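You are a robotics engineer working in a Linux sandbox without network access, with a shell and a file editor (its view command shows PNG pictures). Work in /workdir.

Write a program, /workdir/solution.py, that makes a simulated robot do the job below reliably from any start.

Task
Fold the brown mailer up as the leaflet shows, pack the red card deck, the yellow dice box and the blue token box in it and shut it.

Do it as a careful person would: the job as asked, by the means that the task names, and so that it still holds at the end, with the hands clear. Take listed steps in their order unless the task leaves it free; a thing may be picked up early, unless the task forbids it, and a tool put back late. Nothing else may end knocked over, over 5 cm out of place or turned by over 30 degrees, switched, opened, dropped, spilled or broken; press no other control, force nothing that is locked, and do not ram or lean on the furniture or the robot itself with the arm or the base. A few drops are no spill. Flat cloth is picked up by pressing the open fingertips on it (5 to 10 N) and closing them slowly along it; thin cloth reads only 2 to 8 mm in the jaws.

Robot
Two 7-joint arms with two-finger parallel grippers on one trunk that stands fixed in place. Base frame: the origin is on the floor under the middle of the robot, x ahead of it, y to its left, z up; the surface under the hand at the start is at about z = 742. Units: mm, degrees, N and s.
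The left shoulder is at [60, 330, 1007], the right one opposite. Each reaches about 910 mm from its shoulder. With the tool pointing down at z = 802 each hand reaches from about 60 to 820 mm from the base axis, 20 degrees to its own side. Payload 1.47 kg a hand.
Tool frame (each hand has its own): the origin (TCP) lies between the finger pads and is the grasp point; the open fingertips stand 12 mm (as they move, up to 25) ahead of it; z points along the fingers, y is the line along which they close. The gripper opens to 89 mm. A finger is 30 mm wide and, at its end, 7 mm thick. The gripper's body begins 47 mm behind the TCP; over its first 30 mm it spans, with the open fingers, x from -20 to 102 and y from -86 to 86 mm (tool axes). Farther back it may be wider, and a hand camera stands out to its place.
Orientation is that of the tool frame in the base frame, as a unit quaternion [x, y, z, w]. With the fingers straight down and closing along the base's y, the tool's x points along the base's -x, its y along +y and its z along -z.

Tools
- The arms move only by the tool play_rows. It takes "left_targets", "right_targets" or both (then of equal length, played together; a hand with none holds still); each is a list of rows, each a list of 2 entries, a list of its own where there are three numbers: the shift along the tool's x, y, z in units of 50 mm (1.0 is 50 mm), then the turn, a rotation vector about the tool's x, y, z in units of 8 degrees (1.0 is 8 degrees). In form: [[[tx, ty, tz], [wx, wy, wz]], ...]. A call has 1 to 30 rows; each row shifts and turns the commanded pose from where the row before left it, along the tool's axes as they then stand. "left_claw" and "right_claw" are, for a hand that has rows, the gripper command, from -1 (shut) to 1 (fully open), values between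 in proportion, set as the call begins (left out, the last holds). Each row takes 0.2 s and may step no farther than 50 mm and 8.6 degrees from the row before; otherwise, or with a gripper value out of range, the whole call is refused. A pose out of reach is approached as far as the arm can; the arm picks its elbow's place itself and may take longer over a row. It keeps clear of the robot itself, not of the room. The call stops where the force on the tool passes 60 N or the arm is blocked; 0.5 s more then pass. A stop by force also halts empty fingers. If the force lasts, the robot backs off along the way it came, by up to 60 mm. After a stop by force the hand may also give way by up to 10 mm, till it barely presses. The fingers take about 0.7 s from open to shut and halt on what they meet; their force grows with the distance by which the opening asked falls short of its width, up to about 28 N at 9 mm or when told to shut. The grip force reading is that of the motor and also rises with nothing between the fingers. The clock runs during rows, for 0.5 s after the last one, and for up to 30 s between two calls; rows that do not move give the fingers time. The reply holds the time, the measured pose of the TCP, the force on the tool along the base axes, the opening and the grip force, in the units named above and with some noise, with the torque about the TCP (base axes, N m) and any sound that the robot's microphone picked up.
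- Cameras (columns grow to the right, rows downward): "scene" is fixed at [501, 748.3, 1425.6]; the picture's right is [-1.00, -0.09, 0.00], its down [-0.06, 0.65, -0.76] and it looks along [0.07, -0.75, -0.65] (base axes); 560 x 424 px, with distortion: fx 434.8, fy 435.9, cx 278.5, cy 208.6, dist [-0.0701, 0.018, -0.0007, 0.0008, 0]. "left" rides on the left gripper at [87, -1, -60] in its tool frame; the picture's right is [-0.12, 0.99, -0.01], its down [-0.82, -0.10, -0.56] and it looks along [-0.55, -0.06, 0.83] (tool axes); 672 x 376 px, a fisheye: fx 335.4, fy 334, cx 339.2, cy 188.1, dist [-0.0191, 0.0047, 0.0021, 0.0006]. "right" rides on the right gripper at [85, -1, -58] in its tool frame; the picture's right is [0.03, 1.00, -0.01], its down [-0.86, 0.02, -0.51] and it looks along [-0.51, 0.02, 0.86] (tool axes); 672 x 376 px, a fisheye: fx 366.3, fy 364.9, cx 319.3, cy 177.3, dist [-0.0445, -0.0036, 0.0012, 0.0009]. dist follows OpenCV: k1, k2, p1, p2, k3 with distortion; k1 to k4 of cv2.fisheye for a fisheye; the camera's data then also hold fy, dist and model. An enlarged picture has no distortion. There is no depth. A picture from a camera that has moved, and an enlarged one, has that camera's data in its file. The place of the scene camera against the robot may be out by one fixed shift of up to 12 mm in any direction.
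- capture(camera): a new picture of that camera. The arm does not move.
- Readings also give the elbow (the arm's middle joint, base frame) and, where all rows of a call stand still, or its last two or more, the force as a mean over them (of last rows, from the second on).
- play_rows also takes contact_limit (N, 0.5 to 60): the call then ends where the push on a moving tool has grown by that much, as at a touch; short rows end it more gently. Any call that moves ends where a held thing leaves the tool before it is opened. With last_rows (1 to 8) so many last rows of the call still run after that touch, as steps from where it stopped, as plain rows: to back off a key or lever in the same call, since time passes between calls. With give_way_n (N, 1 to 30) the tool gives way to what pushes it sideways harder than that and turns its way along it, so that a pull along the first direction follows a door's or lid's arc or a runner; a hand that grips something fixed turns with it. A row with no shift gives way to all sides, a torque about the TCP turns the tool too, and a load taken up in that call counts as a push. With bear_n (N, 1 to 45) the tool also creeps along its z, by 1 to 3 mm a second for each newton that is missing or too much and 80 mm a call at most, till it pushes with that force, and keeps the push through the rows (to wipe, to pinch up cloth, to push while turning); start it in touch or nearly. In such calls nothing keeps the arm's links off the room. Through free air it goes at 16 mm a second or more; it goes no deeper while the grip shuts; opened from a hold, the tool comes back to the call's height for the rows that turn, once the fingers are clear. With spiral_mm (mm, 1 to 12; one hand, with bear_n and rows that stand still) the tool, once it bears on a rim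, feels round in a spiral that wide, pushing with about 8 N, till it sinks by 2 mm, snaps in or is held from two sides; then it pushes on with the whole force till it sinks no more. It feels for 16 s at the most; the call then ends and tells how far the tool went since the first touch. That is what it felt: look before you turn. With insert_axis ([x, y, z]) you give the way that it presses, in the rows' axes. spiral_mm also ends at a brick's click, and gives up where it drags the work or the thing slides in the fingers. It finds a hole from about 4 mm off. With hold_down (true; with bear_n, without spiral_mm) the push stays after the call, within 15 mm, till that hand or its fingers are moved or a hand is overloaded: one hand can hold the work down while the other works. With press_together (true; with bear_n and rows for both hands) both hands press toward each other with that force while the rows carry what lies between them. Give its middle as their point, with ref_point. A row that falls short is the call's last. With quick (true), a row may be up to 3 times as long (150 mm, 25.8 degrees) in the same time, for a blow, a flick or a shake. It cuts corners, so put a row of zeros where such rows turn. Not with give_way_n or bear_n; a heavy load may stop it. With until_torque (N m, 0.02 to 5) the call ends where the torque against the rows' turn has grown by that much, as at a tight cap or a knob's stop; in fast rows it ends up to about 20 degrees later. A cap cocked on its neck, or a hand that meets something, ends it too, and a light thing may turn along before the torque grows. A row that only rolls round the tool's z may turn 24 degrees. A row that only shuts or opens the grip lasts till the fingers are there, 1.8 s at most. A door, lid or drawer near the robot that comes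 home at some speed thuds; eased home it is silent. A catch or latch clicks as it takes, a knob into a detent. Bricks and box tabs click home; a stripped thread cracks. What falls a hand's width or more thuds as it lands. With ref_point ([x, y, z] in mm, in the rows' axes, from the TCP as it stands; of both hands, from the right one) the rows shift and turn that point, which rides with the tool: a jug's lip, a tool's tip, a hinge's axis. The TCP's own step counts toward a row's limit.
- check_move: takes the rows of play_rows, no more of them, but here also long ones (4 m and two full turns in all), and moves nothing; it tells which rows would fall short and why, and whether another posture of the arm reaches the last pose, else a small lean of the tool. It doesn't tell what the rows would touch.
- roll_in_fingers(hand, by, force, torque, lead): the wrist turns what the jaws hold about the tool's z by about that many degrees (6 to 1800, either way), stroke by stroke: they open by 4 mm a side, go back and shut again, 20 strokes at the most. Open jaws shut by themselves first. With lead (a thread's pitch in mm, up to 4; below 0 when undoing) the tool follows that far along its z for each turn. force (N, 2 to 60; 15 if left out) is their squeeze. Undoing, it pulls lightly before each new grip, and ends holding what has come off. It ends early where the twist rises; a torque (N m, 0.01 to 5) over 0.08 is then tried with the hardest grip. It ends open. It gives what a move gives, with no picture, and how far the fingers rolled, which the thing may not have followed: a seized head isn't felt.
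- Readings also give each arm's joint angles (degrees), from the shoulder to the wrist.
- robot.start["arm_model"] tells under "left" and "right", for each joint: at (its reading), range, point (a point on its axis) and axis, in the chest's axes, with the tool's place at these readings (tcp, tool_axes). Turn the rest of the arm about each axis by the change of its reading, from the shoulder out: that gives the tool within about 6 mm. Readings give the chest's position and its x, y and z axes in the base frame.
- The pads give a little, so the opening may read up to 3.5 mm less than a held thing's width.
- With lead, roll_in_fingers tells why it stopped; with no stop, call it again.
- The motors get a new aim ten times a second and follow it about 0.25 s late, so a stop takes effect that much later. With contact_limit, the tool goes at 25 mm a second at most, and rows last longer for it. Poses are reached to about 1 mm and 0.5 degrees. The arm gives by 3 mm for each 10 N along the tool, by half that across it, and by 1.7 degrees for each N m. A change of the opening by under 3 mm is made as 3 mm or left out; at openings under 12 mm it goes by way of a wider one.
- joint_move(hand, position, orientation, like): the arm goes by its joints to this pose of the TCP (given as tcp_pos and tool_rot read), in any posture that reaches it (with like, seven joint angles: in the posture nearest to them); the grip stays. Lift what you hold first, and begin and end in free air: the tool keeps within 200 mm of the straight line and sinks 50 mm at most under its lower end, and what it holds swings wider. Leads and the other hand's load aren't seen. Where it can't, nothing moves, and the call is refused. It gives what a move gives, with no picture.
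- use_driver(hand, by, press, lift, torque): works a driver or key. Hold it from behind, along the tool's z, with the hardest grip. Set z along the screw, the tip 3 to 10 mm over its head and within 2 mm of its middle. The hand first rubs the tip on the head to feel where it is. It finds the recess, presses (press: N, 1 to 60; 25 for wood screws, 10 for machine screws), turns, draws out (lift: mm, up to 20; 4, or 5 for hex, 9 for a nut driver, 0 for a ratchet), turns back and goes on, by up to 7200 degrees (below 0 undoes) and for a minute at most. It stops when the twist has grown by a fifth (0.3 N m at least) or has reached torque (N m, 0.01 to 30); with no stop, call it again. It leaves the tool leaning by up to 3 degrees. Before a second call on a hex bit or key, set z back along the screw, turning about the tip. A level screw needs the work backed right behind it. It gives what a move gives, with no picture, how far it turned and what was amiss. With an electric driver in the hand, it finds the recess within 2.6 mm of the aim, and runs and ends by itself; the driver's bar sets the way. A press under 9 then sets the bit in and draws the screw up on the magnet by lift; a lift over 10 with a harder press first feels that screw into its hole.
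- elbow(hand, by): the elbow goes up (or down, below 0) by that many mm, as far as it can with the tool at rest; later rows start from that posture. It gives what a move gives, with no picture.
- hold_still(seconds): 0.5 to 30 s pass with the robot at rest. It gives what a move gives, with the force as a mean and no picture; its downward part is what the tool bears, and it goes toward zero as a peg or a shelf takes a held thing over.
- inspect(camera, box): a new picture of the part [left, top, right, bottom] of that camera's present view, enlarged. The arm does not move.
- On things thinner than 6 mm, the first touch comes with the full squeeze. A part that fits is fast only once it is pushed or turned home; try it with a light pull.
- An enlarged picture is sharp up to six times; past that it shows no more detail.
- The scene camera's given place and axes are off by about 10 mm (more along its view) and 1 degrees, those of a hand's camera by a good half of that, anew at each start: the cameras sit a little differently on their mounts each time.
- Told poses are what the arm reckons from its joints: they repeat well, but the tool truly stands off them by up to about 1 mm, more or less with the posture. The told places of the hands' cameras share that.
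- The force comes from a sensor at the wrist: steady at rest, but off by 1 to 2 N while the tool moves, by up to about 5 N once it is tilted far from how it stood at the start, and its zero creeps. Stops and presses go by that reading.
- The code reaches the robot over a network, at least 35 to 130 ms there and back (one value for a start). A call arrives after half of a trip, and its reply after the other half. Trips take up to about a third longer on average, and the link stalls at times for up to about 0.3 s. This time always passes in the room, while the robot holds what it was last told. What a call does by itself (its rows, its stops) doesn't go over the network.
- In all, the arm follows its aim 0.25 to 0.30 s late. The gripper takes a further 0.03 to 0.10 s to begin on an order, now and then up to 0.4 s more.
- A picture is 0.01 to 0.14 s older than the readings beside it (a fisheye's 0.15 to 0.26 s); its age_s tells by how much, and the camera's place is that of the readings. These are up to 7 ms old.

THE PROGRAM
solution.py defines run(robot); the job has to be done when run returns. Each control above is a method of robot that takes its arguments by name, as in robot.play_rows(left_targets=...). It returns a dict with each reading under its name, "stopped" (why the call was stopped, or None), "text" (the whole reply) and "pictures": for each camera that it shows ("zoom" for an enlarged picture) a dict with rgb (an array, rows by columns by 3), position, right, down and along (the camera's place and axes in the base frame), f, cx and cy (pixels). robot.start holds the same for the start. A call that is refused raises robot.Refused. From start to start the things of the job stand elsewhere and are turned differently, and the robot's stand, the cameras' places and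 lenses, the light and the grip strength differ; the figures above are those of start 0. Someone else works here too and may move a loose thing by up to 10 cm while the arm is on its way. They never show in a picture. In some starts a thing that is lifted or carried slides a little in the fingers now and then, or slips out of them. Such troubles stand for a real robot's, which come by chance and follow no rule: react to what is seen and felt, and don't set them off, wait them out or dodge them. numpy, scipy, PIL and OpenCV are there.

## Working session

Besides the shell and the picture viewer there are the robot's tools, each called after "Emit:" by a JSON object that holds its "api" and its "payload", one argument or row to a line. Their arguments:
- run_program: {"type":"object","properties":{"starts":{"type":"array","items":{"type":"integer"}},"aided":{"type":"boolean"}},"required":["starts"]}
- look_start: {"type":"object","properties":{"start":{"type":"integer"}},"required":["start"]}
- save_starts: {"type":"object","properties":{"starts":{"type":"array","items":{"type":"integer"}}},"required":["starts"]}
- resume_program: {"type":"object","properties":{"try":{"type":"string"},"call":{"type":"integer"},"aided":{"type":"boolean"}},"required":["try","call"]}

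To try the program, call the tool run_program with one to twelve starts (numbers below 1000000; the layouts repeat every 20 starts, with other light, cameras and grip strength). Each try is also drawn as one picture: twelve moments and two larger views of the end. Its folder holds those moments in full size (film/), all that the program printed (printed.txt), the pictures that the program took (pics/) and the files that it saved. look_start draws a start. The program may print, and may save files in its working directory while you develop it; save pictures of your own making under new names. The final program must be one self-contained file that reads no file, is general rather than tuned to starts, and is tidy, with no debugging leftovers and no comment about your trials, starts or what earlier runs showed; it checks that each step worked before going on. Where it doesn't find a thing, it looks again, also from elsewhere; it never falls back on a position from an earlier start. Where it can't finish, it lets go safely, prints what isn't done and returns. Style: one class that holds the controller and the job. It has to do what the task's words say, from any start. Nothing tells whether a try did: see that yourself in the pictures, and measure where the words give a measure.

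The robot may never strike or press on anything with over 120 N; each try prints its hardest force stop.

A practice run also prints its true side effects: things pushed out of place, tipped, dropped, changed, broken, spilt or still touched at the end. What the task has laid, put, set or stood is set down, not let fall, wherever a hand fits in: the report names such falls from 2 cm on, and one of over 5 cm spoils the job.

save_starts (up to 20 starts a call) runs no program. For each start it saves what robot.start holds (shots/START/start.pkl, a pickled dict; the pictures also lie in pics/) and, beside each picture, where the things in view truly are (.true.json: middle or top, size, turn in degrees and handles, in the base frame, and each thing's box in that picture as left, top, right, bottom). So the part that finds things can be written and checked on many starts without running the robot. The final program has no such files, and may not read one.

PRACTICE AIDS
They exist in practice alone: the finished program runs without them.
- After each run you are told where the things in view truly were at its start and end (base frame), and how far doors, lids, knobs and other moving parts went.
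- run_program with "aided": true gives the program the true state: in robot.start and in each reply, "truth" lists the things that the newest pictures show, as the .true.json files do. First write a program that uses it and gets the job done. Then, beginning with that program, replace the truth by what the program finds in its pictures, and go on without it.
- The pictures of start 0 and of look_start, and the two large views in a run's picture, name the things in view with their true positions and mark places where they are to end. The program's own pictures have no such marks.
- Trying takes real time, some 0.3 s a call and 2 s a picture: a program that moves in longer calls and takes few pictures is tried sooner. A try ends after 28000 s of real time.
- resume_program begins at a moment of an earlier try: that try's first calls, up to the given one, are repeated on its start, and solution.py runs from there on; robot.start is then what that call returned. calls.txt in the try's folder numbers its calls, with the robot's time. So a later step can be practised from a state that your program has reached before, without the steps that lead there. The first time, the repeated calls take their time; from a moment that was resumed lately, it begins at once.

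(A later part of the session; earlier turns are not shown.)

```bash
cd /workdir && cat see.py tail.py dev.py
```

```text
    # ---- seeing

    def balls(self, hand):
        """Balls (x, y, z, radius) that hold the arm and its gripper, in the base frame."""
        points = self.skeleton(hand, self.read(hand, 'joint angles'))[2]
        R = Rot.from_quat(self.read(hand, 'tool_rot')).as_matrix()
        grip = gripper_balls(self.read(hand, 'opening')) + V(0, 0, 0, 3)
        grip[:, :3] = grip[:, :3] @ R.T + self.read(hand, 'tcp_pos')
        arm = [span((*points[i], r), (*points[j], r), 40) for i, j, r in ((1, 3, 85), (3, 4, 100), (4, 6, 80))]
        return np.vstack([grip] + arm)

    def project(self, view, points, state=None):
        """Pixels of points of the base frame, with the camera's mounting error taken out."""
        state = state or self.state
        fix = V(*[state.get((view['camera'], i), 0.0) for i in range(6)])
        d = ((points - view['position']) @ view['axes'] - fix[:3]) @ cv2.Rodrigues(np.radians(fix[3:]))[0]
        xy = d[..., :2] / np.maximum(d[..., 2:], 1e-3)
        r, k = np.linalg.norm(xy, axis=-1, keepdims=True) + 1e-9, view.get('dist')
        if view.get('model') == 'fisheye':
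            t = np.arctan(r)
            xy = xy * t * np.polyval([k[3], k[2], k[1], k[0], 1], np.minimum(t, 1.25) ** 2) / r
        elif k is not None:
            xy = xy * np.polyval([k[4], k[1], k[0], 1], np.minimum(r * r, 1.5))
        return np.clip(xy * (view['f'], view.get('fy', view['f'])) + (view['cx'], view['cy']), -5e3, 5e3)

    def view(self, camera, pictures):
        """A picture with the things' colours and the robot's own parts marked in it."""
        kind = 'zoom' if 'zoom' in pictures else camera
        view = dict(pictures[kind], camera=camera)
        view['axes'] = np.column_stack([view['right'], view['down'], view['along']])
        rgb = view['smooth'] = cv2.GaussianBlur(view['rgb'].astype(np.float32), (0, 0), 0.8) + 12
        ratios = -np.diff(np.log(rgb))
        if kind not in self.grey:
            plain = ratios[(rgb.max(2) > 60) & (np.abs(ratios).sum(2) < 0.6)]
            self.grey[kind] = np.median(plain[plain.sum(1) < np.percentile(plain.sum(1), 20) + 0.25], 0)
        a, b = np.moveaxis(ratios - self.grey[kind], 2, 0)
        hue, strength = np.degrees(np.arctan2(b, a)), np.hypot(a, b)
        for thing, (low, high, weak, strong) in COLOURS.items():
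            mask = ((hue > low) & (hue < high) & (strength > weak) & (strength < strong)).astype(np.uint8)
            if thing in ITEMS:  # fill in their labels
                joined = cv2.morphologyEx(mask, cv2.MORPH_CLOSE, np.ones((5, 5)))
                for contour in cv2.findContours(joined, cv2.RETR_EXTERNAL, cv2.CHAIN_APPROX_SIMPLE)[0]:
                    cv2.fillConvexPoly(mask, cv2.convexHull(contour), 1)
            view[thing] = mask.astype(np.float32)
        free = cv2.erode((rgb.max(2) > 18).astype(np.uint8), np.ones((5, 5)), borderValue=0)
        for hand in NAME:
            balls = self.balls(hand)
            d = (balls[:, :3] - view['position']) @ view['axes']
            ahead = (d[:, 2] > 0.3 * np.linalg.norm(d, axis=1)) & (d[:, 2] > balls[:, 3])
            for uv, radius, depth in zip(self.project(view, balls[ahead, :3]), balls[ahead, 3], d[ahead]):
                depth = np.sqrt(depth[2] * np.linalg.norm(depth))
                cv2.circle(free, (int(uv[0]), int(uv[1])), int(view['f'] * radius / depth) + 2, 0, -1)
        view['free'] = free.astype(np.float32)
        return view

    def corners(self, state, thing=MAILER):
        """The corners of a thing's panels in the base frame: [face, corner, xyz]. A box is one thick panel."""
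        if thing in ITEMS:
            x, y, a, floor, *size = (state[thing, n] for n in ('x', 'y', 'turn', 'floor', 'L', 'W', 'H'))
            cube = oblong(-0.5, 0.5, -0.5, 0.5) + V([Z], [0 * Z])
            return cube * size @ turn(Z, a).T + V(x, y, state['table'] + floor)
        panels = folded(state).values()
        faces = np.array([np.vstack([c + side * 1.5 * n for c, n in panels]) for side in (1, -1)])
        return faces @ turn(Z, state['turn']).T + V(state['x'], state['y'], state['table'])

    def rims(self, thing=MAILER):
        """Weights that turn the corners into points round each panel; each point's panel; which are no corners."""
        weights, owners, on_edge, first = [], [], [], 0
        outlines = self.corners(self.state, thing)[:1] if thing in ITEMS else [c for c, _ in folded(self.state).values()]
        eye = np.eye(sum(map(len, outlines)))
        for k, outline in enumerate(outlines):
            for i in range(len(outline)):
                j = (i + 1) % len(outline)
                n = int(np.linalg.norm(outline[j] - outline[i]) / 7) + 1
                weights += [eye[first + i] * (1 - f) + eye[first + j] * f for f in np.arange(n) / n]
                owners += [k] * n
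                on_edge += [False] + [True] * (n - 1)
            first += len(outline)
        return np.array(weights), np.array(owners), np.array(on_edge), thing

    def outline(self, view, state, rims):
        """The model drawn into a view: its mask, and the points on its silhouette with their face and normal."""
        weights, owners, on_edge, thing = rims
        uv = self.project(view, weights @ self.corners(state, thing), state)
        mask, normals = np.zeros(view['free'].shape, np.uint8), np.zeros_like(uv[0])
        for k in range(owners[-1] + 1):
            loops = uv[:, owners == k]
            for loop in loops:
                cv2.fillPoly(mask, [np.round(loop * 8).astype(np.int32)], 1, shift=3)
            loop = loops.mean(0)
            way = np.sign(cv2.contourArea(loop.astype(np.float32), oriented=True))
            normals[owners == k] = unit(np.roll(loop, -1, 0) - np.roll(loop, 1, 0))[:, ::-1] * (way, -way)
        face = ((uv[1] - uv[0]) * normals).sum(1) > 0
        uv = np.where(face[:, None], uv[1], uv[0])
        mask = mask.astype(np.float32)
        keep = on_edge & (sample(mask, uv + V(2.5, 5)[:, None, None] * normals).max(0) < 0.3)
        keep &= sample(view['free'], uv + V(-3, 3)[:, None, None] * normals).min(0) > 0.9
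        return mask, np.flatnonzero(keep), face[keep].astype(int), uv[keep], normals[keep]

    @staticmethod
    def borders(view, inside, uv, normals, reach):
        """How far along each normal the picture passes from inside to outside; nan where it does not."""
        steps = np.arange(-reach - 3, reach + 4)
        line = uv[:, None] + steps[:, None] * normals[:, None]
        inside, rgb = sample(inside, line), sample(view['smooth'], line)
        thing, ground = (unit((rgb * part[..., None]).sum(1)) for part in (inside, 1 - inside))
        tint = unit(thing - ground * (thing * ground).sum(1, keepdims=True))  # blind to shadows on the ground
        contrast = (rgb * tint[:, None]).sum(2)
        drop = contrast[:, 2:-4] - contrast[:, 4:-2]
        fits = (inside[:, :-6] > 0.5) & (inside[:, 6:] < 0.5) & (drop > 3)
        fits[:, 1:-1] &= (drop[:, 1:-1] >= drop[:, :-2]) & (drop[:, 1:-1] > drop[:, 2:])
        best = (fits * drop / (1 + np.abs(steps[3:-3]) / 4))[:, 1:-1].argmax(1) + 1
        a, b, c = (drop[np.arange(len(uv)), best + i] for i in (-1, 0, 1))
        return np.where(fits[np.arange(len(uv)), best], steps[best + 3] + 0.5 * (c - a) / np.maximum(2 * b - a - c, 1e-3), np.nan)

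    def fit(self, views, free, reaches=(16, 12, 8, 5, 3, 3), thing=MAILER):
        """Fit the free values ({name: how far it may be out}) to a thing's outline. The share that matches."""
        state, rims, names = self.state, self.rims(thing), list(free)
        first, slack = V(*[state.get(n, 0.0) for n in names]), V(*free.values())
        values = first.copy()
        for reach in reaches:
            trials = [{**state, n: v + 0.1} for n, v in zip(names, values)]
            shapes = [rims[0] @ self.corners(trial, thing) for trial in trials]
            misses, slopes = [np.zeros(0)], [np.zeros((0, len(names)))]
            for view in views:
                _, points, faces, uv, normals = self.outline(view, state, rims)
                if len(points):
                    halo = view['camera'], 'halo'  # how far blur and shadow put every edge outward, in pixels
                    misses.append(self.borders(view, view[thing], uv, normals, reach) - state.get(halo, 0.0))
                    moved = [self.project(view, shape[faces, points], trial) for trial, shape in zip(trials, shapes)]
                    slopes.append(((moved - uv) * normals).sum(2).T / 0.1 + [n == halo for n in names])
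            miss, J = np.nan_to_num(np.concatenate(misses), nan=1e3), np.vstack(slopes)
            weight = 0.3 / (1 + (miss / (reach / 2)) ** 2) ** 2
            step = np.linalg.solve((J.T * weight) @ J + np.diag(slack ** -2), J.T @ (weight * miss) + (first - values) / slack ** 2)
            values += step
            state.update(zip(names, values))
        return (np.abs(miss - J @ step) < 2).sum() / max(len(miss), 25)

    def mismatch(self, views, state, rims):
        """How many pixels speak against the model in this state."""
        return sum((np.abs(self.outline(view, state, rims)[0] - view[MAILER]) * view['free']).sum() for view in views)

    def from_above(self, views, layer, height, pixel):
        """The views' layers laid onto a level plane and averaged; also the plane's points."""
        grid = table_grid(height, pixel)
        total, count = 0.0, 1e-3
        for view in views:
            uv = self.project(view, grid)
            free = sample(view['free'], uv)
            total, count = total + (free.T * sample(layer(view), uv).T).T, count + free
        return (total.T / count.T).T.astype(np.float32), grid

    def find_blank(self, views):
        flat = [corners for corners, _ in folded(self.state).values() if corners[:, 2].max() < 20]
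        score, *place = self.search(views, MAILER, flat, range(-90, 91, 3), 5.0)
        self.state.update(zip(PLACE, place))
        return score > 0.45

    def search(self, views, thing, shapes, turns, pixel):
        """Search the whole table for a flat shape in the thing's colour: how well it fits (to 1), x, y and turn."""
        plan, grid = self.from_above(views, lambda view: view[thing], self.table + 12 * (thing in ITEMS), pixel)
        half, found = int(max(np.linalg.norm(shape, axis=1).max() for shape in shapes) / pixel) + 8, []
        for a in turns:
            inner = np.zeros((2 * half + 1,) * 2, np.float32)
            for shape in shapes:
                cv2.fillPoly(inner, [np.round((shape @ turn(Z, a).T)[:, 1::-1] / pixel + half).astype(np.int32)], 1)
            ring = cv2.dilate(inner, np.ones((13, 13))) - inner
            score = cv2.filter2D(plan, -1, inner / inner.sum() - ring / ring.sum(), borderType=cv2.BORDER_CONSTANT)
            found.append((score.max(), *grid[np.unravel_index(score.argmax(), score.shape)][:2], float(a)))
        return max(found)

    def find_item(self, views, name):
        """Search the table for one of the things to pack, and measure it. True if it is there."""
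        size = V(*ITEMS[name])
        shape = oblong(-0.5, 0.5, -0.5, 0.5) * size
        score, *place = self.search(views, name, [shape], range(0, 180, 10), 3.0)
        if score < 0.5:
            return False
        self.state.update({(name, n): value for n, value in zip([*PLACE, 'floor', *'LWH'], [*place, 0.0, *size])})
        free = {(name, n): slack for n, slack in {**PLACE, 'L': 6, 'W': 4, 'H': 0.7}.items()}
        return self.fit(views, free, (10, 8, 5, 3, 3), name) > 0.4

    def find_edge(self, views):
        """The table's front edge, as its x at y = 0 and its turn."""
        evidence, count = 0.0, 1e-3
        for view in views:
            rgb, grid = self.from_above([view], lambda view: np.log(view['smooth']), self.table, 2.0)
            bare = self.from_above([view], lambda view: 1 - view[MAILER], self.table, 2.0)[0]
            bare = cv2.erode((bare > 0.95).astype(np.float32), np.ones((9, 15)))
            step = cv2.blur(np.roll(rgb, -2, 0) - np.roll(rgb, 2, 0), (15, 1))
            step = np.abs(step.mean(2)) + 4 * np.abs(np.diff(step)).sum(2)
            evidence, count = evidence + bare * step / (step + 0.15), count + bare
        x, y = grid[..., 0], grid[..., 1]
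        near, found = np.abs(y - self.origin[1]) < 400, []
        for a in np.arange(-25, 25, 0.4):
            line = np.round((x + np.tan(np.radians(a)) * y)[near] / 2).astype(int).clip(0)
            score = np.bincount(line, evidence[near]) / (np.bincount(line, count[near]) + 100)
            score[:130] = score[int((self.origin[0] + np.tan(np.radians(a)) * self.origin[1]) / 2):] = 0
            found.append((score.max(), 2.0 * score.argmax(), a))
        self.edge = max(found)[1:]

    def pictures(self, *hands):
        """Views from these hands' cameras and, enlarged round the mailer, from the scene camera."""
        self.wait(0.5)
        centre = self.project(self.scene, self.origin + self.axes @ V(50, 0, 70))
        half = 340 * self.scene['f'] / np.linalg.norm(self.origin - self.scene['position'])
        box = np.clip([centre - half, centre + half], 0, self.scene['free'].shape[::-1]).astype(int).ravel().tolist()
        return [self.capture(NAME[hand]) for hand in hands] + [self.view('scene', self.robot.inspect(camera='scene', box=box)['pictures'])]

    def capture(self, camera):
        return self.view(camera, self.robot.capture(camera=camera)['pictures'])

    def climb(self, views, steps):
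        """Change the named values ({name: step}) for as long as the model then covers the card better."""
        rims = self.rims()
        least = self.mismatch(views, self.state, rims)
        for moves in ((1, -1, 2, -2, -4, -6, -8), (0.4, -0.4), (0.15, -0.15)):
            before = np.inf
            while least < before:
                before = least
                for name, step in steps.items():
                    for move in moves[:4] if name in PLACE else moves:
                        trial = {**self.state, name: self.angle(name) + move * step}
                        cost = self.mismatch(views, trial, rims) if name in PLACE or trial[name] > -60 else np.inf
                        if cost < least - 30 - 30 * abs(move):
                            least, self.state = cost, trial

    def angle(self, crease):
        return self.state.get(crease, 0.0)

    def scan(self, views):
        """Try every place and turn near the expected one, and take that at which the model lies wholly on card."""
        weights, owners = self.rims()[:2]
        rim = weights @ self.corners(self.state).mean(0) - self.origin
        points = (0.7 * rim + 0.3 * np.array([rim[owners == k].mean(0) for k in owners]))[::5]
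        shifts = np.array([(x, y, 0) for x in range(-135, 136, 15) for y in range(-135, 136, 15)])
        against = [cv2.blur(view['free'] * (0.75 - view[MAILER]), (9, 9)) for view in views]
        found = []
        for a in range(-96, 97, 8):
            trials = points @ turn(Z, a).T + self.origin + shifts[:, None]
            cost = sum(sample(layer, self.project(view, trials)).sum(1) for view, layer in zip(views, against))
            found.append((cost.min(), *(self.place() + shifts[cost.argmin()] + a * Z)))
        self.state.update(zip(PLACE, min(found)[1:]))

    def locate(self, views, creases=(), other=None):
        """Fit the mailer's place and its creases' angles to the views. The share of its outline that matches.

        The named creases may be far from what is expected; `other` is how they stand if the last step failed.
        """
        def refine(guess, anywhere=False):
            self.state = dict(guess)
            if anywhere:
                self.scan(views)
                self.climb(views, {'x': 15, 'y': 15, 'turn': 6})
            self.fit(views, PLACE, (16, 10))
            self.climb(views, {name: 16 for name in creases + ('back wall',) * anywhere if name in loose})
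            share = self.fit(views, {**PLACE, **loose})
            return self.mismatch(views, self.state, rims), share, self.state

        loose = {name: 4 for name in folded(self.state) if name not in self.locked}
        rims, guesses = self.rims(), [self.state] + ([{**self.state, **other}] if other else [])
        found = [refine(min(guesses, key=lambda guess: self.mismatch(views, guess, rims)))]
        if found[0][1] < 0.8:
            if 5 < guesses[-1].get('back wall', 0) < 45:
                guesses += [{**guesses[-1], 'back wall': a, 'lid': 0, 'base': rock} for a, rock in ((24, 0), (24, 24), (9, 9))]
            found += [refine(guess, True) for guess in guesses]
        _, share, self.state = min(found, key=lambda fit: fit[0])
        self.rep_look(views, share)
        return share

    def look(self, *creases, other=None):
        """Find the mailer anew, if need be with the hands out of the way."""
        expected = self.state
        for _ in range(2):
            views = self.pictures(LEFT, RIGHT)
            if self.locate(views, creases, other) > 0.6:
                return views
            self.state = expected
            self.rest(*[hand for hand in NAME if hand != self.holder])
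        raise RuntimeError('the mailer is not to be seen')

    def moved(self):
        """Whether the mailer has left the place that the hands were sent to."""
        before = self.state
        if self.locate(self.pictures(LEFT, RIGHT)) < 0.5:
            self.state = before
            return True
        return any(abs(self.state[name] - before[name]) > slack for name, slack in PLACE.items())

    # ---- the whole job

    def steps(self):
        """The steps in the leaflet's order, each with what is still to do from it on."""
        yield 'finding the mailer', self.survey
        yield 'raising the front wall', lambda: self.long_wall('front wall', self.front_wall, 85)
        yield 'raising the back wall', lambda: self.long_wall('back wall', self.back_wall, 79)
        first, second = self.sides()
        for hand in (second, first):
            yield f'folding the {NAME[hand]} ears', lambda: self.ears(hand)
        for hand in (first, second):
            yield f'rolling the {NAME[hand]} side wall', lambda: self.side_wall(hand)
        yield 'setting the mailer down', self.set_down
        for name in ITEMS:
            yield f'packing the {name}', lambda: self.pack(name)
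        for hand in (RIGHT, LEFT):
            yield f'folding the {NAME[hand]} wing', lambda: self.wing(hand)
        yield 'shutting the lid', self.shut

    def back_off(self):
        """Let go of the mailer and lift the hands clear of it."""
        self.holder, self.carrying = None, False
        self.sync(LEFT, RIGHT)
        for hand in NAME:
            if self.tip(hand)[2] < 280:
                self.grip(hand, self.read(hand, 'opening') + 20)
                self.go({hand: self.shifted(hand, -70 * self.pose(hand)[1][:, 2])}, step=10, contact_limit=15)
                p, R = self.pose(hand)
                self.go({hand: (V(*p[:2], 280), R)}, {hand: 0}, step=20)

    def attempt(self, step):
        """Do a step; where it goes wrong, let go, look afresh and take it up again."""
        for tries_left in (2, 1, 0):
            try:
                return step()
            except (RuntimeError, self.robot.Refused):
                self.rep_trouble()
                self.back_off()
                if not tries_left or self.edge is None:
                    raise
                self.rest(LEFT, RIGHT)
                self.look()

    def run(self):
        for what, step in self.steps():
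            try:
                self.attempt(step)
            except (RuntimeError, self.robot.Refused) as trouble:
                print(f'Not done: {what} and all that follows it, because {trouble}.')
                return
        print('Done: the mailer is folded, packed and shut.')


def run(robot):
    Job(robot).run()

import pickle,time
np.set_printoptions(precision=1,suppress=True,linewidth=200)
SH=lambda n:''.join(w[0] for w in n.split()).upper()
class Spy:
    def __init__(s,robot):
        s.robot=robot; s.Refused=robot.Refused; s.truth={}; s.fresh={}; s.n=0; s.start=robot.start; s.note(s.start); s.f=open('log.txt','w')
        if 'arm_model' not in s.start: s.start=dict(s.hold_still(seconds=0.5),arm_model=None)
    def log(s,*a): print(*a,file=s.f,flush=True)
    def note(s,r,add=False):
        t={t['name'].replace('brown mailer ',''):t for t in r.get('truth',[])}; s.fresh={**s.fresh,**t} if add else t; s.truth.update(t)
    def __getattr__(s,name):
        def f(**kw):
            r=getattr(s.robot,name)(**kw); s.n+=1; s.note(r,name in('capture','inspect'))
            if name in('play_rows','joint_move','hold_still'):
                extra=[l[:100] for l in r['text'].split('\n') if not l.startswith(('left_','right_','time','chest','left joints','right joints','stops so'))]
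                if extra: s.log('   #',s.n,extra)
            return r
        return f
class Dev(Job):
    def ang(s):
        F=s.robot.fresh; m=F.get('brown mailer')
        return ' '.join(f"{SH(n)}={t['now']:.0f}" for n,t in sorted(F.items()) if 'now' in t and abs(t['now'])>1.5 and (abs(t['now']-90)>1.5 or n in('lid','tuck flap')))+(f" M={s.axes.T@(V(*m['centre'])-s.origin)} {m['yaw']+90-s.state['turn']:.0f} t{m['tilt']}" if m else '')
    def rep(s,tag,*hands):
        s.robot.log(f"[{s.robot.n} {s.now['time']:.0f}s]",tag,*[f"{NAME[h][0]}:{s.tip(h)} f{s.force(h)} o{s.read(h,'opening'):.0f}" for h in hands],s.ang())
    def rep_look(s,views,share):
        F=s.robot.fresh; m=F.get('brown mailer')
        s.robot.log(f"[{s.robot.n} {s.now['time']:.0f}s] LOOK {share:.2f} {s.place()}",f"err{s.place()-V(*m['centre'][:2],m['yaw']+90)}" if m else '',*[f"{SH(n)}={s.angle(n):.0f}"+(f"({F[n]['now']:.0f})" if n in F and abs(F[n]['now']-s.angle(n))>2.5 else '') for n in list(blank(1,1,1))[1:] if min(abs(s.angle(n)),abs(s.angle(n)-90))>2.5 or n in F and abs(F[n]['now']-s.angle(n))>2.5])
        pickle.dump(dict(s.saved(),now={k:v for k,v in s.now.items() if k!='pictures'},truth=F),open(f'look{s.robot.n:03d}.pkl','wb'))
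    def rep_items(s,name=None,share=0):
        o=[]
        for n in [name] if name else [n for n in ITEMS if n not in s.packed]:
            e=V(*[s.state.get((n,i),0) for i in('x','y','turn','L','W')]); t=s.robot.fresh.get(n)
            if t: e-=V(*t['centre'][:2],t['yaw'],*t['size'][:2]); e[2]=(e[2]+90)%180-90
            o.append(f"{n[:3]}{' err' if t else ''}{e}")
        s.robot.log(f'[{s.robot.n}] items {share:.2f}',*o)
    def rep_trouble(s):
        import traceback; s.robot.log(traceback.format_exc(-3)[-400:]); s.rep('RETRY',LEFT,RIGHT); s.robot.log(s.read(1,'joint angles'),s.read(-1,'joint angles'))
    def saved(s):
        d={k:v for k,v in s.__dict__.items() if k not in('robot','now','aimed','scene')}
        d['scene']={k:v for k,v in s.scene.items() if np.size(v)<20}; return d
def run(robot):
    s=Dev(Spy(robot)); t0=time.process_time()
    if SAVED:
        s.__dict__.update(pickle.loads(SAVED)); s.scene['free']=np.zeros((424,560))
    for i,(what,step) in enumerate(s.steps()):
        if not FIRST<=i<=LAST: continue
        s.robot.log('==',i,what,'after call',s.robot.n)
        if i: pickle.dump(s.saved(),open(f'step{i}.pkl','wb'))
        try: s.attempt(step)
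        except (RuntimeError,robot.Refused) as e:
            print('TROUBLE',i,what,e); s.rep(f'TROUBLE {e}',LEFT,RIGHT); s.robot.log(s.read(1,'joint angles'),s.read(-1,'joint angles')); s.pictures(LEFT,RIGHT); break
        if i==0: s.robot.log('dims',V(s.L,s.W,s.H,s.table),V(*s.edge))
    print('cpu',round(time.process_time()-t0))
```

```bash
cd /workdir && sed -n 1,400p job.py
```

```text
    # ---- getting ready

    def survey(self):
        """Measure the table, the blank and the cameras' mounting errors."""
        views = [self.view(camera, self.robot.start['pictures']) for camera in ('scene', 'left', 'right')]
        self.scene = views[0]
        if not self.find_blank(views):
            self.state.update(x=500.0, y=0.0, turn=0.0)
        self.go({hand: self.pose(hand) for hand in NAME}, dict.fromkeys(NAME, 0))
        sizes = {**PLACE, 'L': 20, 'W': 12, 'H': 8}
        mounts = {(camera, n): slack for camera in ('scene', 'left', 'right')
                  for n, slack in {0: 7, 1: 7, 2: 7, 3: 0.8, 4: 0.8, 5: 0.8, 'halo': 1}.items()}
        for _ in range(4):
            self.state.update(dict.fromkeys(mounts, 0.0))
            self.rest(LEFT, RIGHT)
            views = self.pictures(LEFT, RIGHT)
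            middle = np.clip(self.origin[1], -140, 140)
            for hand in NAME:
                for p, R in ((V(560, middle + hand * 110, 270), lean(hand, -hand * Y, out=30)),
                             (V(620, middle + hand * 90, 280), lean(hand, X, near=20))):
                    self.travel(hand, self.local(p + self.table * Z, R))
                    self.wait(0.5)
                    views.append(self.capture(NAME[hand]))
                self.rest(hand)
            if not self.find_blank(views):
                continue
            self.fit(views, {**sizes, **mounts, 'table': 10}, (16, 16, 12, 8, 5))
            hand = LEFT if self.origin[1] > 0 else RIGHT
            R = self.axes.T @ aim(-Z, -X - hand * 0.5 * Y)
            self.approach(hand, [(110 * Z, R), (25 * Z, R)], 0)
            if self.go({hand: (-15 * Z, R)}, step=2, contact_limit=3):
                continue
            self.state['table'] += self.tip(hand)[2] - 2.35
            self.move({hand: (110 * Z, R)})
            views += self.pictures(hand)
            self.rest(hand)
            self.fit(views, {**sizes, **mounts}, (12, 8, 5, 3, 3))
            shares = [self.fit(part, {'x': 0.01}, (3,)) for part in (views[:3], views[3:-2], views[-2:])]
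            self.rep_look(views, min(shares))
            if min(shares) > 0.8:
                self.home = self.origin
                self.find_edge(views)
                return
        raise RuntimeError('the flat mailer was not found')

    def edge_place(self):
        """The place (x, y, turn) at which the front wall juts over the table's edge."""
        x, a = self.edge
        y = np.clip(self.home[1], -170, 140)
        return V(x - tan(a) * y + (self.W / 2 + self.H - 50) / cos(a), y, a)

    def sweep_place(self):
        """The place at which the left hand reaches the far end of the lid."""
        x, y, a = self.edge_place()
        x = max(x - 25, 450)
        return V(x, y, max(a, np.interp(x, [470, 520], [5, 15])))

    def side_place(self, hand):
        """The place that gives this hand room to work on its side."""
        x, a = self.edge
        y = -hand * np.clip(70 - hand * self.home[1], -30, 200)
        return V(max(490, x - tan(a) * y + abs(tan(a)) * self.L / 2 + self.W / 2 + 20), y, 0)

    def ear_place(self, hand):
        return self.side_place(hand) if hand == self.sides()[0] else (self.side_place(hand) + self.pack_place()) / 2

    def pack_place(self):
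        """The place at which the mailer is packed and shut."""
        return V(max(self.side_place(hand)[0] for hand in NAME), np.clip(self.home[1], -70, 110), 0)

    def sides(self):
        return (RIGHT, LEFT) if self.home[1] > -100 else (LEFT, RIGHT)

    def place(self):
        return V(*[self.state[name] for name in PLACE])

    def stands_at(self, place):
        return np.abs((self.place() - place) / (15, 15, 4)).max() < 1

    def room_needed(self):
        """What the steps still to come sweep of the table, as (outlines in the mailer's frame, from, to)."""
        L, W, H = self.L, self.W, self.H
        if self.walled:
            return [([oblong(-W, W / 2 + 55, -L / 2 - 85, L / 2 + 85)], self.place(), self.pack_place())]
        first, before = map(self.ear_place, self.sides())
        reach = L / 2 + 2 * H + 10
        room = [([oblong(-W, W / 2 + 70, -L / 2 - 100, L / 2 + 100)], self.pack_place(), self.pack_place()),
                ([oblong(-W / 2, W / 2, -reach, reach)], self.sweep_place(), before),
                ([oblong(-W / 2, W / 2, -reach, reach)], before, first)]
        for hand in NAME:
            work = [oblong(-W / 2, W / 2, 0, hand * reach), oblong(-25, 15, 0, hand * (reach + 45)),
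                    oblong(-W / 2 - 80, W / 2 + 80, -hand * L / 2, hand * (L / 2 + 100))]
            room.append((work, first, self.side_place(hand)))
        if self.angle('back wall') < 45:
            flat = [panel[3] for panel in blank(L, W, H).values()]
            sweeper = oblong(1.5 * W + H, 1.5 * W + H + 65, 0, L / 2 + 45)
            room += [(flat, self.place(), self.edge_place()), (flat, self.edge_place(), self.sweep_place()),
                     ([sweeper], self.sweep_place(), self.sweep_place())]
        return room

    def better_spot(self, name):
        """Where to slide a thing that is in the way, hemmed in or out of reach; None if it lies well."""
        grid = table_grid(self.table, 5.0)

        def distances(outlines):
            image = np.ones(grid.shape[:2], np.uint8)
            for outline in outlines:
                cv2.fillPoly(image, [np.round((outline - grid[0, 0])[:, 1::-1] / 5).astype(np.int32)], 0)
            image = 5 * cv2.distanceTransform(image, cv2.DIST_L2, 5).clip(0, 100)
            return lambda points: sample(image, (points - grid[0, 0])[..., 1::-1] / 5)

        def reach(points):
            side = np.sign(here[1] if self.walled else points[..., 1])  # no arm crosses behind the upright lid
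            return np.hypot(points[..., 0] - SHOULDER[0], side * points[..., 1] - SHOULDER[1])

        rim = self.rims(name)[0] @ self.corners(self.state, name)[1]
        here, across = rim.mean(0), turn(Z, self.state[name, 'turn']) @ Y
        others = {n: self.corners(self.state, n)[1] for n in self.unpacked() if n != name}
        from_room = distances([outline @ turn(Z, a).T + V(x, y, 0) for outlines, start, end in self.room_needed()
                               for x, y, a in np.linspace(start, end, 12) for outline in outlines])
        from_later = distances([others[n] for n in self.unpacked()[self.unpacked().index(name) + 1:]])
        fingers = here + np.outer((1, -1), across) * (self.state[name, 'W'] / 2 + 14)
        if from_room(rim).min() > 8 and 300 < reach(here) < 688 and from_later(fingers).min() > 18:
            return None
        from_things = distances([*others.values()] + [c @ self.axes.T + self.origin for c, _ in folded(self.state).values()])
        length = np.linalg.norm(grid - here, axis=2)
        scraping = np.mean([(54 - from_things(here + f * (grid - here))).clip(0) for f in np.linspace(0, 1, 20)], 0)
        from_edge = grid[..., 0] + tan(self.edge[1]) * grid[..., 1] - self.edge[0]
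        faults = (3 * (72 - from_room(grid)), 120 - distances(others.values())(grid), scraping * length / 10,
                  340 - reach(grid), (3 if self.walled else 0.8) * (reach(grid) - 660), 3 * (65 - from_edge),
                  np.linalg.norm(grid - self.home, axis=2) - 370)
        cost = length + 20 * np.clip(faults, 0, None).sum(0)
        spot = grid[np.unravel_index(cost.argmin(), cost.shape)]
        return spot if np.linalg.norm(spot - here) > 12 else None

    def find_items(self):
        """Look for the things that are not packed yet, if need be from more places."""
        views = self.look()[:2] + [self.capture('scene')]
        for view in views:  # the mailer may hide them
            view['free'] *= 1 - self.outline(view, self.state, self.rims())[0] * view[MAILER]
        missing = [name for name in self.unpacked() if not self.find_item(views, name)]
        lookouts = [(hand, self.local(V(600, hand * 330, self.table + 330), lean(hand, -hand * Y, out=20))) for hand in NAME]
        for hand, pose in lookouts + [(LEFT, (V(-20, 0, 280), lean(LEFT, -Y)))]:
            if missing:
                self.travel(hand, pose)
                self.wait(0.5)
                views = [self.capture(NAME[hand])]
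                self.rest(hand)
                missing = [name for name in missing if not self.find_item(views, name)]
        self.rep_items()
        if missing:
            raise RuntimeError(f'the {missing[0]} was not found')

    def unpacked(self):
        return [name for name in ITEMS if name not in self.packed]

    def item(self, name):
        """The middle of a thing's underside and its long axis, in the mailer's frame."""
        p = V(self.state[name, 'x'], self.state[name, 'y'], self.table + self.state[name, 'floor'])
        p, R = self.local(p, turn(Z, self.state[name, 'turn']))
        return p, R[:, 0]

    def from_shoulder(self, hand, p):
        return (p - self.axes.T @ (SHOULDER * V(1, hand, 1) - self.origin)) * V(1, 1, 0)

    def above(self, hand, p):
        """A place over a point from which the hand travels clear of the upright lid."""
        away = self.from_shoulder(hand, p)
        return V(*p[:2], 290 if self.walled else 150) - unit(away) * np.interp(np.linalg.norm(away), [500, 700], [0, 80])

    def still_there(self, hand, name):
        """Measure a thing again from close above. False if it is not where it was seen."""
        before = self.item(name)[0]
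        self.wait(0.5)
        found = self.find_item([self.capture(NAME[hand])], name)
        self.rep_items(name, found)
        return found and np.linalg.norm(self.item(name)[0] - before) < 25

    def slide(self, name, spot, newtons):
        """Draw a thing over the table under the fingertips."""
        p, goal = self.item(name)[0], self.axes.T @ (spot - self.origin)
        hand = LEFT if self.state[name, 'y'] + spot[1] > 0 else RIGHT
        away = self.from_shoulder(hand, p)
        tilt = np.interp(np.linalg.norm(away), [620, 880], [0, 48])
        R = turn(np.cross(away, Z), tilt) @ aim(-Z, turn(Z, -hand * 70) @ away)
        top = (self.state[name, 'H'] + stand_off(Z, R)) * Z
        self.approach(hand, [(self.above(hand, p), R), (p + 100 * Z, R)], 0, [(p + top, R), (goal + top, R)])
        if self.still_there(hand, name):
            self.move({hand: (self.item(name)[0] + top + 3 * Z, R)})
            self.bear(hand, newtons)
            self.rep('on item', hand)
            self.go({hand: (goal + self.pose(hand)[0][2] * Z, R)}, step=12, still=2, bear_n=newtons, insert_axis=(R.T @ -Z).tolist())
            self.rep('slid', hand)
            self.sync(hand)
        self.move({hand: [self.shifted(hand, 30 * Z), (self.above(hand, self.pose(hand)[0]), R)]})
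        self.rest(hand)

    def make_room(self):
        """Find the things to pack, and slide those aside that lie badly."""
        for _ in range(7):
            self.find_items()
            for name in self.unpacked():
                x, y, _ = np.abs(self.item(name)[0])
                if self.walled and x < self.W / 2 and y < self.L / 2:  # it slipped from the fingers over the mailer
                    if y > self.L / 2 - 65:
                        self.slide(name, self.origin, 3.5)
                    self.packed.append(name)
            spots = {name: self.better_spot(name) for name in self.unpacked()}
            spots = {name: spot for name, spot in spots.items() if spot is not None}
            if not spots:
                return
            name = max(spots, key=lambda n: np.linalg.norm(self.item(n)[0]))
            self.rep(f'slide {name} to {spots[name]}')
            self.slide(name, spots[name], 7)

    # ---- holding the mailer

    def pin(self, hand, x, y, R, newtons=22, travel=True):
        """Hold the card down under the shut fingertips."""
        path = [(V(x, y, z + 1.5 + stand_off(Z, R)), R) for z in (120, self.H + 20, 20, 10, 3)]
        if travel:
            self.travel(hand, path[0], path[-1:])
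        self.move({hand: path[1:]}, {hand: 0})
        self.bear(hand, newtons)
        if self.moved():
            raise RuntimeError('the mailer is not where it was to be held')

    def front_grip(self, hand):
        """The pose for pinching the front wall: near this hand's end, or in the middle once its wing is folded."""
        y, out = (10, 14) if self.angle(f'{NAME[hand]} lid wing') > 45 else (self.L / 2 - 55, 30)
        return V(-self.W / 2, hand * y, self.H - 22), lean(hand, -hand * Y, out=out)

    def holds(self, hand):
        """Whether the hand has the front wall in its fingers, at the right place."""
        in_place = np.abs(self.tip(hand) - self.front_grip(hand)[0]).max() < 14
        return self.holder == hand and 1 < self.read(hand, 'opening') < 8 and in_place

    def hold_front(self, hand):
        """Pinch the front wall from above."""
        def astride():
            rock, crease = turn(Y, self.angle('base')), self.W / 2 * X
            return crease + rock @ (grip[0] - crease - self.H * cos(self.angle('front wall')) / 2 * X), rock @ grip[1]

        grip = self.front_grip(hand)
        for _ in range(4):
            self.free_hands()
            p, R = astride()
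            self.travel(hand, (p - 90 * R[:, 2] - 35 * X, R), [grip])
            if self.moved():
                continue
            p, R = astride()
            self.move({hand: [(p - 50 * R[:, 2], R), (p - 30 * R[:, 2], R)]}, {hand: 40})
            if self.go({hand: (p, R)}, step=8, contact_limit=8):
                self.go({hand: [(p, R), grip]}, {hand: 0}, still=2)
                self.state.update({'base': 0, 'front wall': 90})
            self.holder = hand
            self.rep('pinched', hand)
            if self.holds(hand):
                return
        raise RuntimeError('the front wall could not be taken hold of')

    def let_go(self, opening=20):
        hand, self.holder = self.holder, None
        self.grip(hand, opening)
        p, R = self.shifted(hand, -42 * self.pose(hand)[1][:, 2])
        self.move({hand: [(p, R), (p + V(-30, hand * 20, 30), R)]})

    def free_hands(self):
        if self.holder:
            self.let_go()
        self.rest(LEFT, RIGHT)

    def bring(self, hand, place):
        """Take the mailer by its front wall to a place, and keep hold of it."""
        for _ in range(4):
            if not self.holds(hand):
                self.hold_front(hand)
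            elif self.stands_at(place):
                return
            pose = self.pose(hand)
            self.state.update(zip(PLACE, place))
            self.move({hand: pose, -hand: self.rest_pose(-hand)}, step=15)
            self.look()
        raise RuntimeError('the mailer does not follow the hand')

    def set_down(self):
        """Leave the mailer between the hands."""
        for _ in range(4):
            if not self.holder and self.stands_at(self.pack_place()):
                return
            self.bring(self.holder or (LEFT if self.state['turn'] < 0 else RIGHT), self.pack_place())
            self.free_hands()
            self.look()
        raise RuntimeError('the mailer does not stay where it is put')

    # ---- the front and back walls

    def drag(self):
        """Slide the flat blank till its front wall juts over the table's edge."""
        for _ in range(5):
            x, y, a = goal = self.edge_place()
            off = turn(Z, -a) @ (self.place() - goal)
            if np.abs(off / (7, 30, 3)).max() < 1:
                return
            hand = RIGHT if off[2] > 0 else LEFT
            R = aim(-Z, -hand * Y)
            p = V(0, hand * (self.L / 2 + self.H / 2), 3 - setback(80))
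            self.travel(hand, (p + 120 * Z, R), [(p, R)])
            self.look()
            self.move({hand: [(p + 60 * Z, R), (p + 4 * Z, R)]}, {hand: 80})
            self.bear(hand, 14)
            pose = self.pose(hand)
            self.state.update(x=x, y=y, turn=a)
            lag = 5 * unit((pose[0] - self.pose(hand)[0]) * V(1, 1, 0))
            self.go({hand: (pose[0] + lag, pose[1])}, step=10, bear_n=14, still=3)
            self.sync(hand)
            self.rep('dragged', hand)
            self.move({hand: self.shifted(hand, 40 * Z)})
            self.move({hand: self.shifted(hand, 60 * Z)}, {hand: 0})
            self.rest(LEFT, RIGHT)
            self.look()
        raise RuntimeError('the blank could not be slid to the edge of the table')

    def overfold(self, hand, arc, start, newtons):
        """Push a long wall over, press it down as far as it goes, and let the crease set."""
        self.go({hand: [arc(hand, a) for a in span(start, 150, 7)]})
        self.rep('150', hand, -hand)
        self.bear(hand, newtons, arc(hand, 160)[0] - arc(hand, 155)[0])
        self.wait(5)
        self.rep('far', hand, -hand)

    def front_arc(self, hand, a):
        """The fingers pushing the front wall, which stands at this angle."""
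        R = lean(hand, -hand * Y, out=20, near=25)
        up = np.interp(a, [60, 70], [16, 0])
        along, normal = V(-cos(a), 0, sin(a)), V(-sin(a), 0, -cos(a))
        p = V(-self.W / 2, hand * 30, 1.5) + (self.H - 16 + up) * along
        if up:
            return p + 1.5 * normal + R @ V(0, hand * 7, up), R
        return p + stand_off(normal, R) * normal, R

    def front_wall(self, newtons):
        start = max(self.angle('front wall') - 25, 0)
        if not start:
            self.drag()
        self.pin(RIGHT, self.H - self.W / 2 + 18, -45, lean(RIGHT, X, out=15), 28)
        p, R = self.front_arc(LEFT, start)
        self.approach(LEFT, [(p + V(-14, 20, 110), R), (p + V(-14, 0, 70), R), (p + V(-14, 0, -6), R)], 0,
                      [self.front_arc(LEFT, a) for a in (80, 155)], 60)
        self.go({LEFT: [(p - 6 * Z, R)] + [self.front_arc(LEFT, a) for a in span(start, 80, 6)]})
        self.rep('80', LEFT, RIGHT)
        self.overfold(LEFT, self.front_arc, 87, newtons)
        self.go({LEFT: [self.front_arc(LEFT, a) for a in span(151, 75, 10)]})
        self.state.update({'front wall': 93, 'left front ear': -44, 'right front ear': -44})
        self.move({LEFT: self.shifted(LEFT, V(-20, 10, 100)), RIGHT: self.shifted(RIGHT, 130 * Z)})
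        self.rest(LEFT, RIGHT)
        self.look('front wall', 'left front ear', 'right front ear')

    def lid_arc(self, hand, a):
        """The fingers under the tuck flap, lifting it with the lid and the back wall to this angle."""
        r = self.H + self.W + 32
        off = 8 + 24 * max(cos(a), 0) + 6 * max(-cos(a), 0)
        p = V(self.W / 2 + r * cos(a) + off * sin(a), hand * (self.L / 2 - 38), max(17, 1.5 + r * sin(a) - off * cos(a)))
        swing, out = np.interp(a, [20, 125], [10, -20]), np.interp(a, [20, 125], [60, 50])
        return p, turn(Z, hand * swing) @ lean(hand, -hand * Y, out=out)

    def back_arc(self, hand, a):
        """The fingers pushing the back wall, which stands at this angle."""
        R = lean(hand, -hand * Y, out=25, near=-8)
        along, normal = V(cos(a), 0, sin(a)), V(sin(a), 0, -cos(a))
        return V(self.W / 2, hand * 20, 1.5) + (self.H - 16) * along + stand_off(normal, R) * normal, R

    def start_back_wall(self):
        """Lift the blank to get a finger under the lid, and break the back wall's crease with the base held."""
        self.bring(RIGHT, self.sweep_place())
        p, R = held = self.pose(RIGHT)
        q, Q = self.lid_arc(LEFT, 0)
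        roll = turn(X, 15)
        self.travel(LEFT, (q + V(-20, 45, 140), Q), [self.lid_arc(LEFT, a) for a in (0, 60, 128)] + [self.back_arc(LEFT, 150)], 45)
        self.move({RIGHT: (roll @ p + 55 * Z, roll @ R), LEFT: [(q + V(0, 50, 100), Q), (q + 45 * Y, Q)]}, {LEFT: 0}, step=25)
        self.rep('tilted', RIGHT)
        self.move({LEFT: (q, Q)}, step=20)
        self.go({RIGHT: held}, step=10)
        self.let_go(60)
        self.state.update({'back wall': max(self.angle('back wall'), 8), 'lid': 5})
        self.pin(RIGHT, 2, -30, lean(RIGHT, Y, out=20), travel=False)
        self.rep('pinned', RIGHT)
        self.go({LEFT: [self.lid_arc(LEFT, a) for a in span(10, 66, 6)]}, still=10)
        self.rep('66', LEFT)
        self.go({LEFT: [self.lid_arc(LEFT, a) for a in span(60, 32, 8)]})
        self.state['back wall'] = 31
        self.move({RIGHT: self.shifted(RIGHT, (self.H + 20) * Z)})

    def back_wall(self, newtons):
        if self.angle('back wall') < 40:
            self.start_back_wall()
        else:
            p, R = self.lid_arc(LEFT, 30)
            self.approach(LEFT, [(p + V(0, 70, 60), R), (p + 60 * Y, R), (p, R)], 0, [self.lid_arc(LEFT, 128)], 45)
        self.pin(RIGHT, 15, -(self.L / 2 + 2 * self.H - 25), lean(RIGHT, X, out=15))
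```

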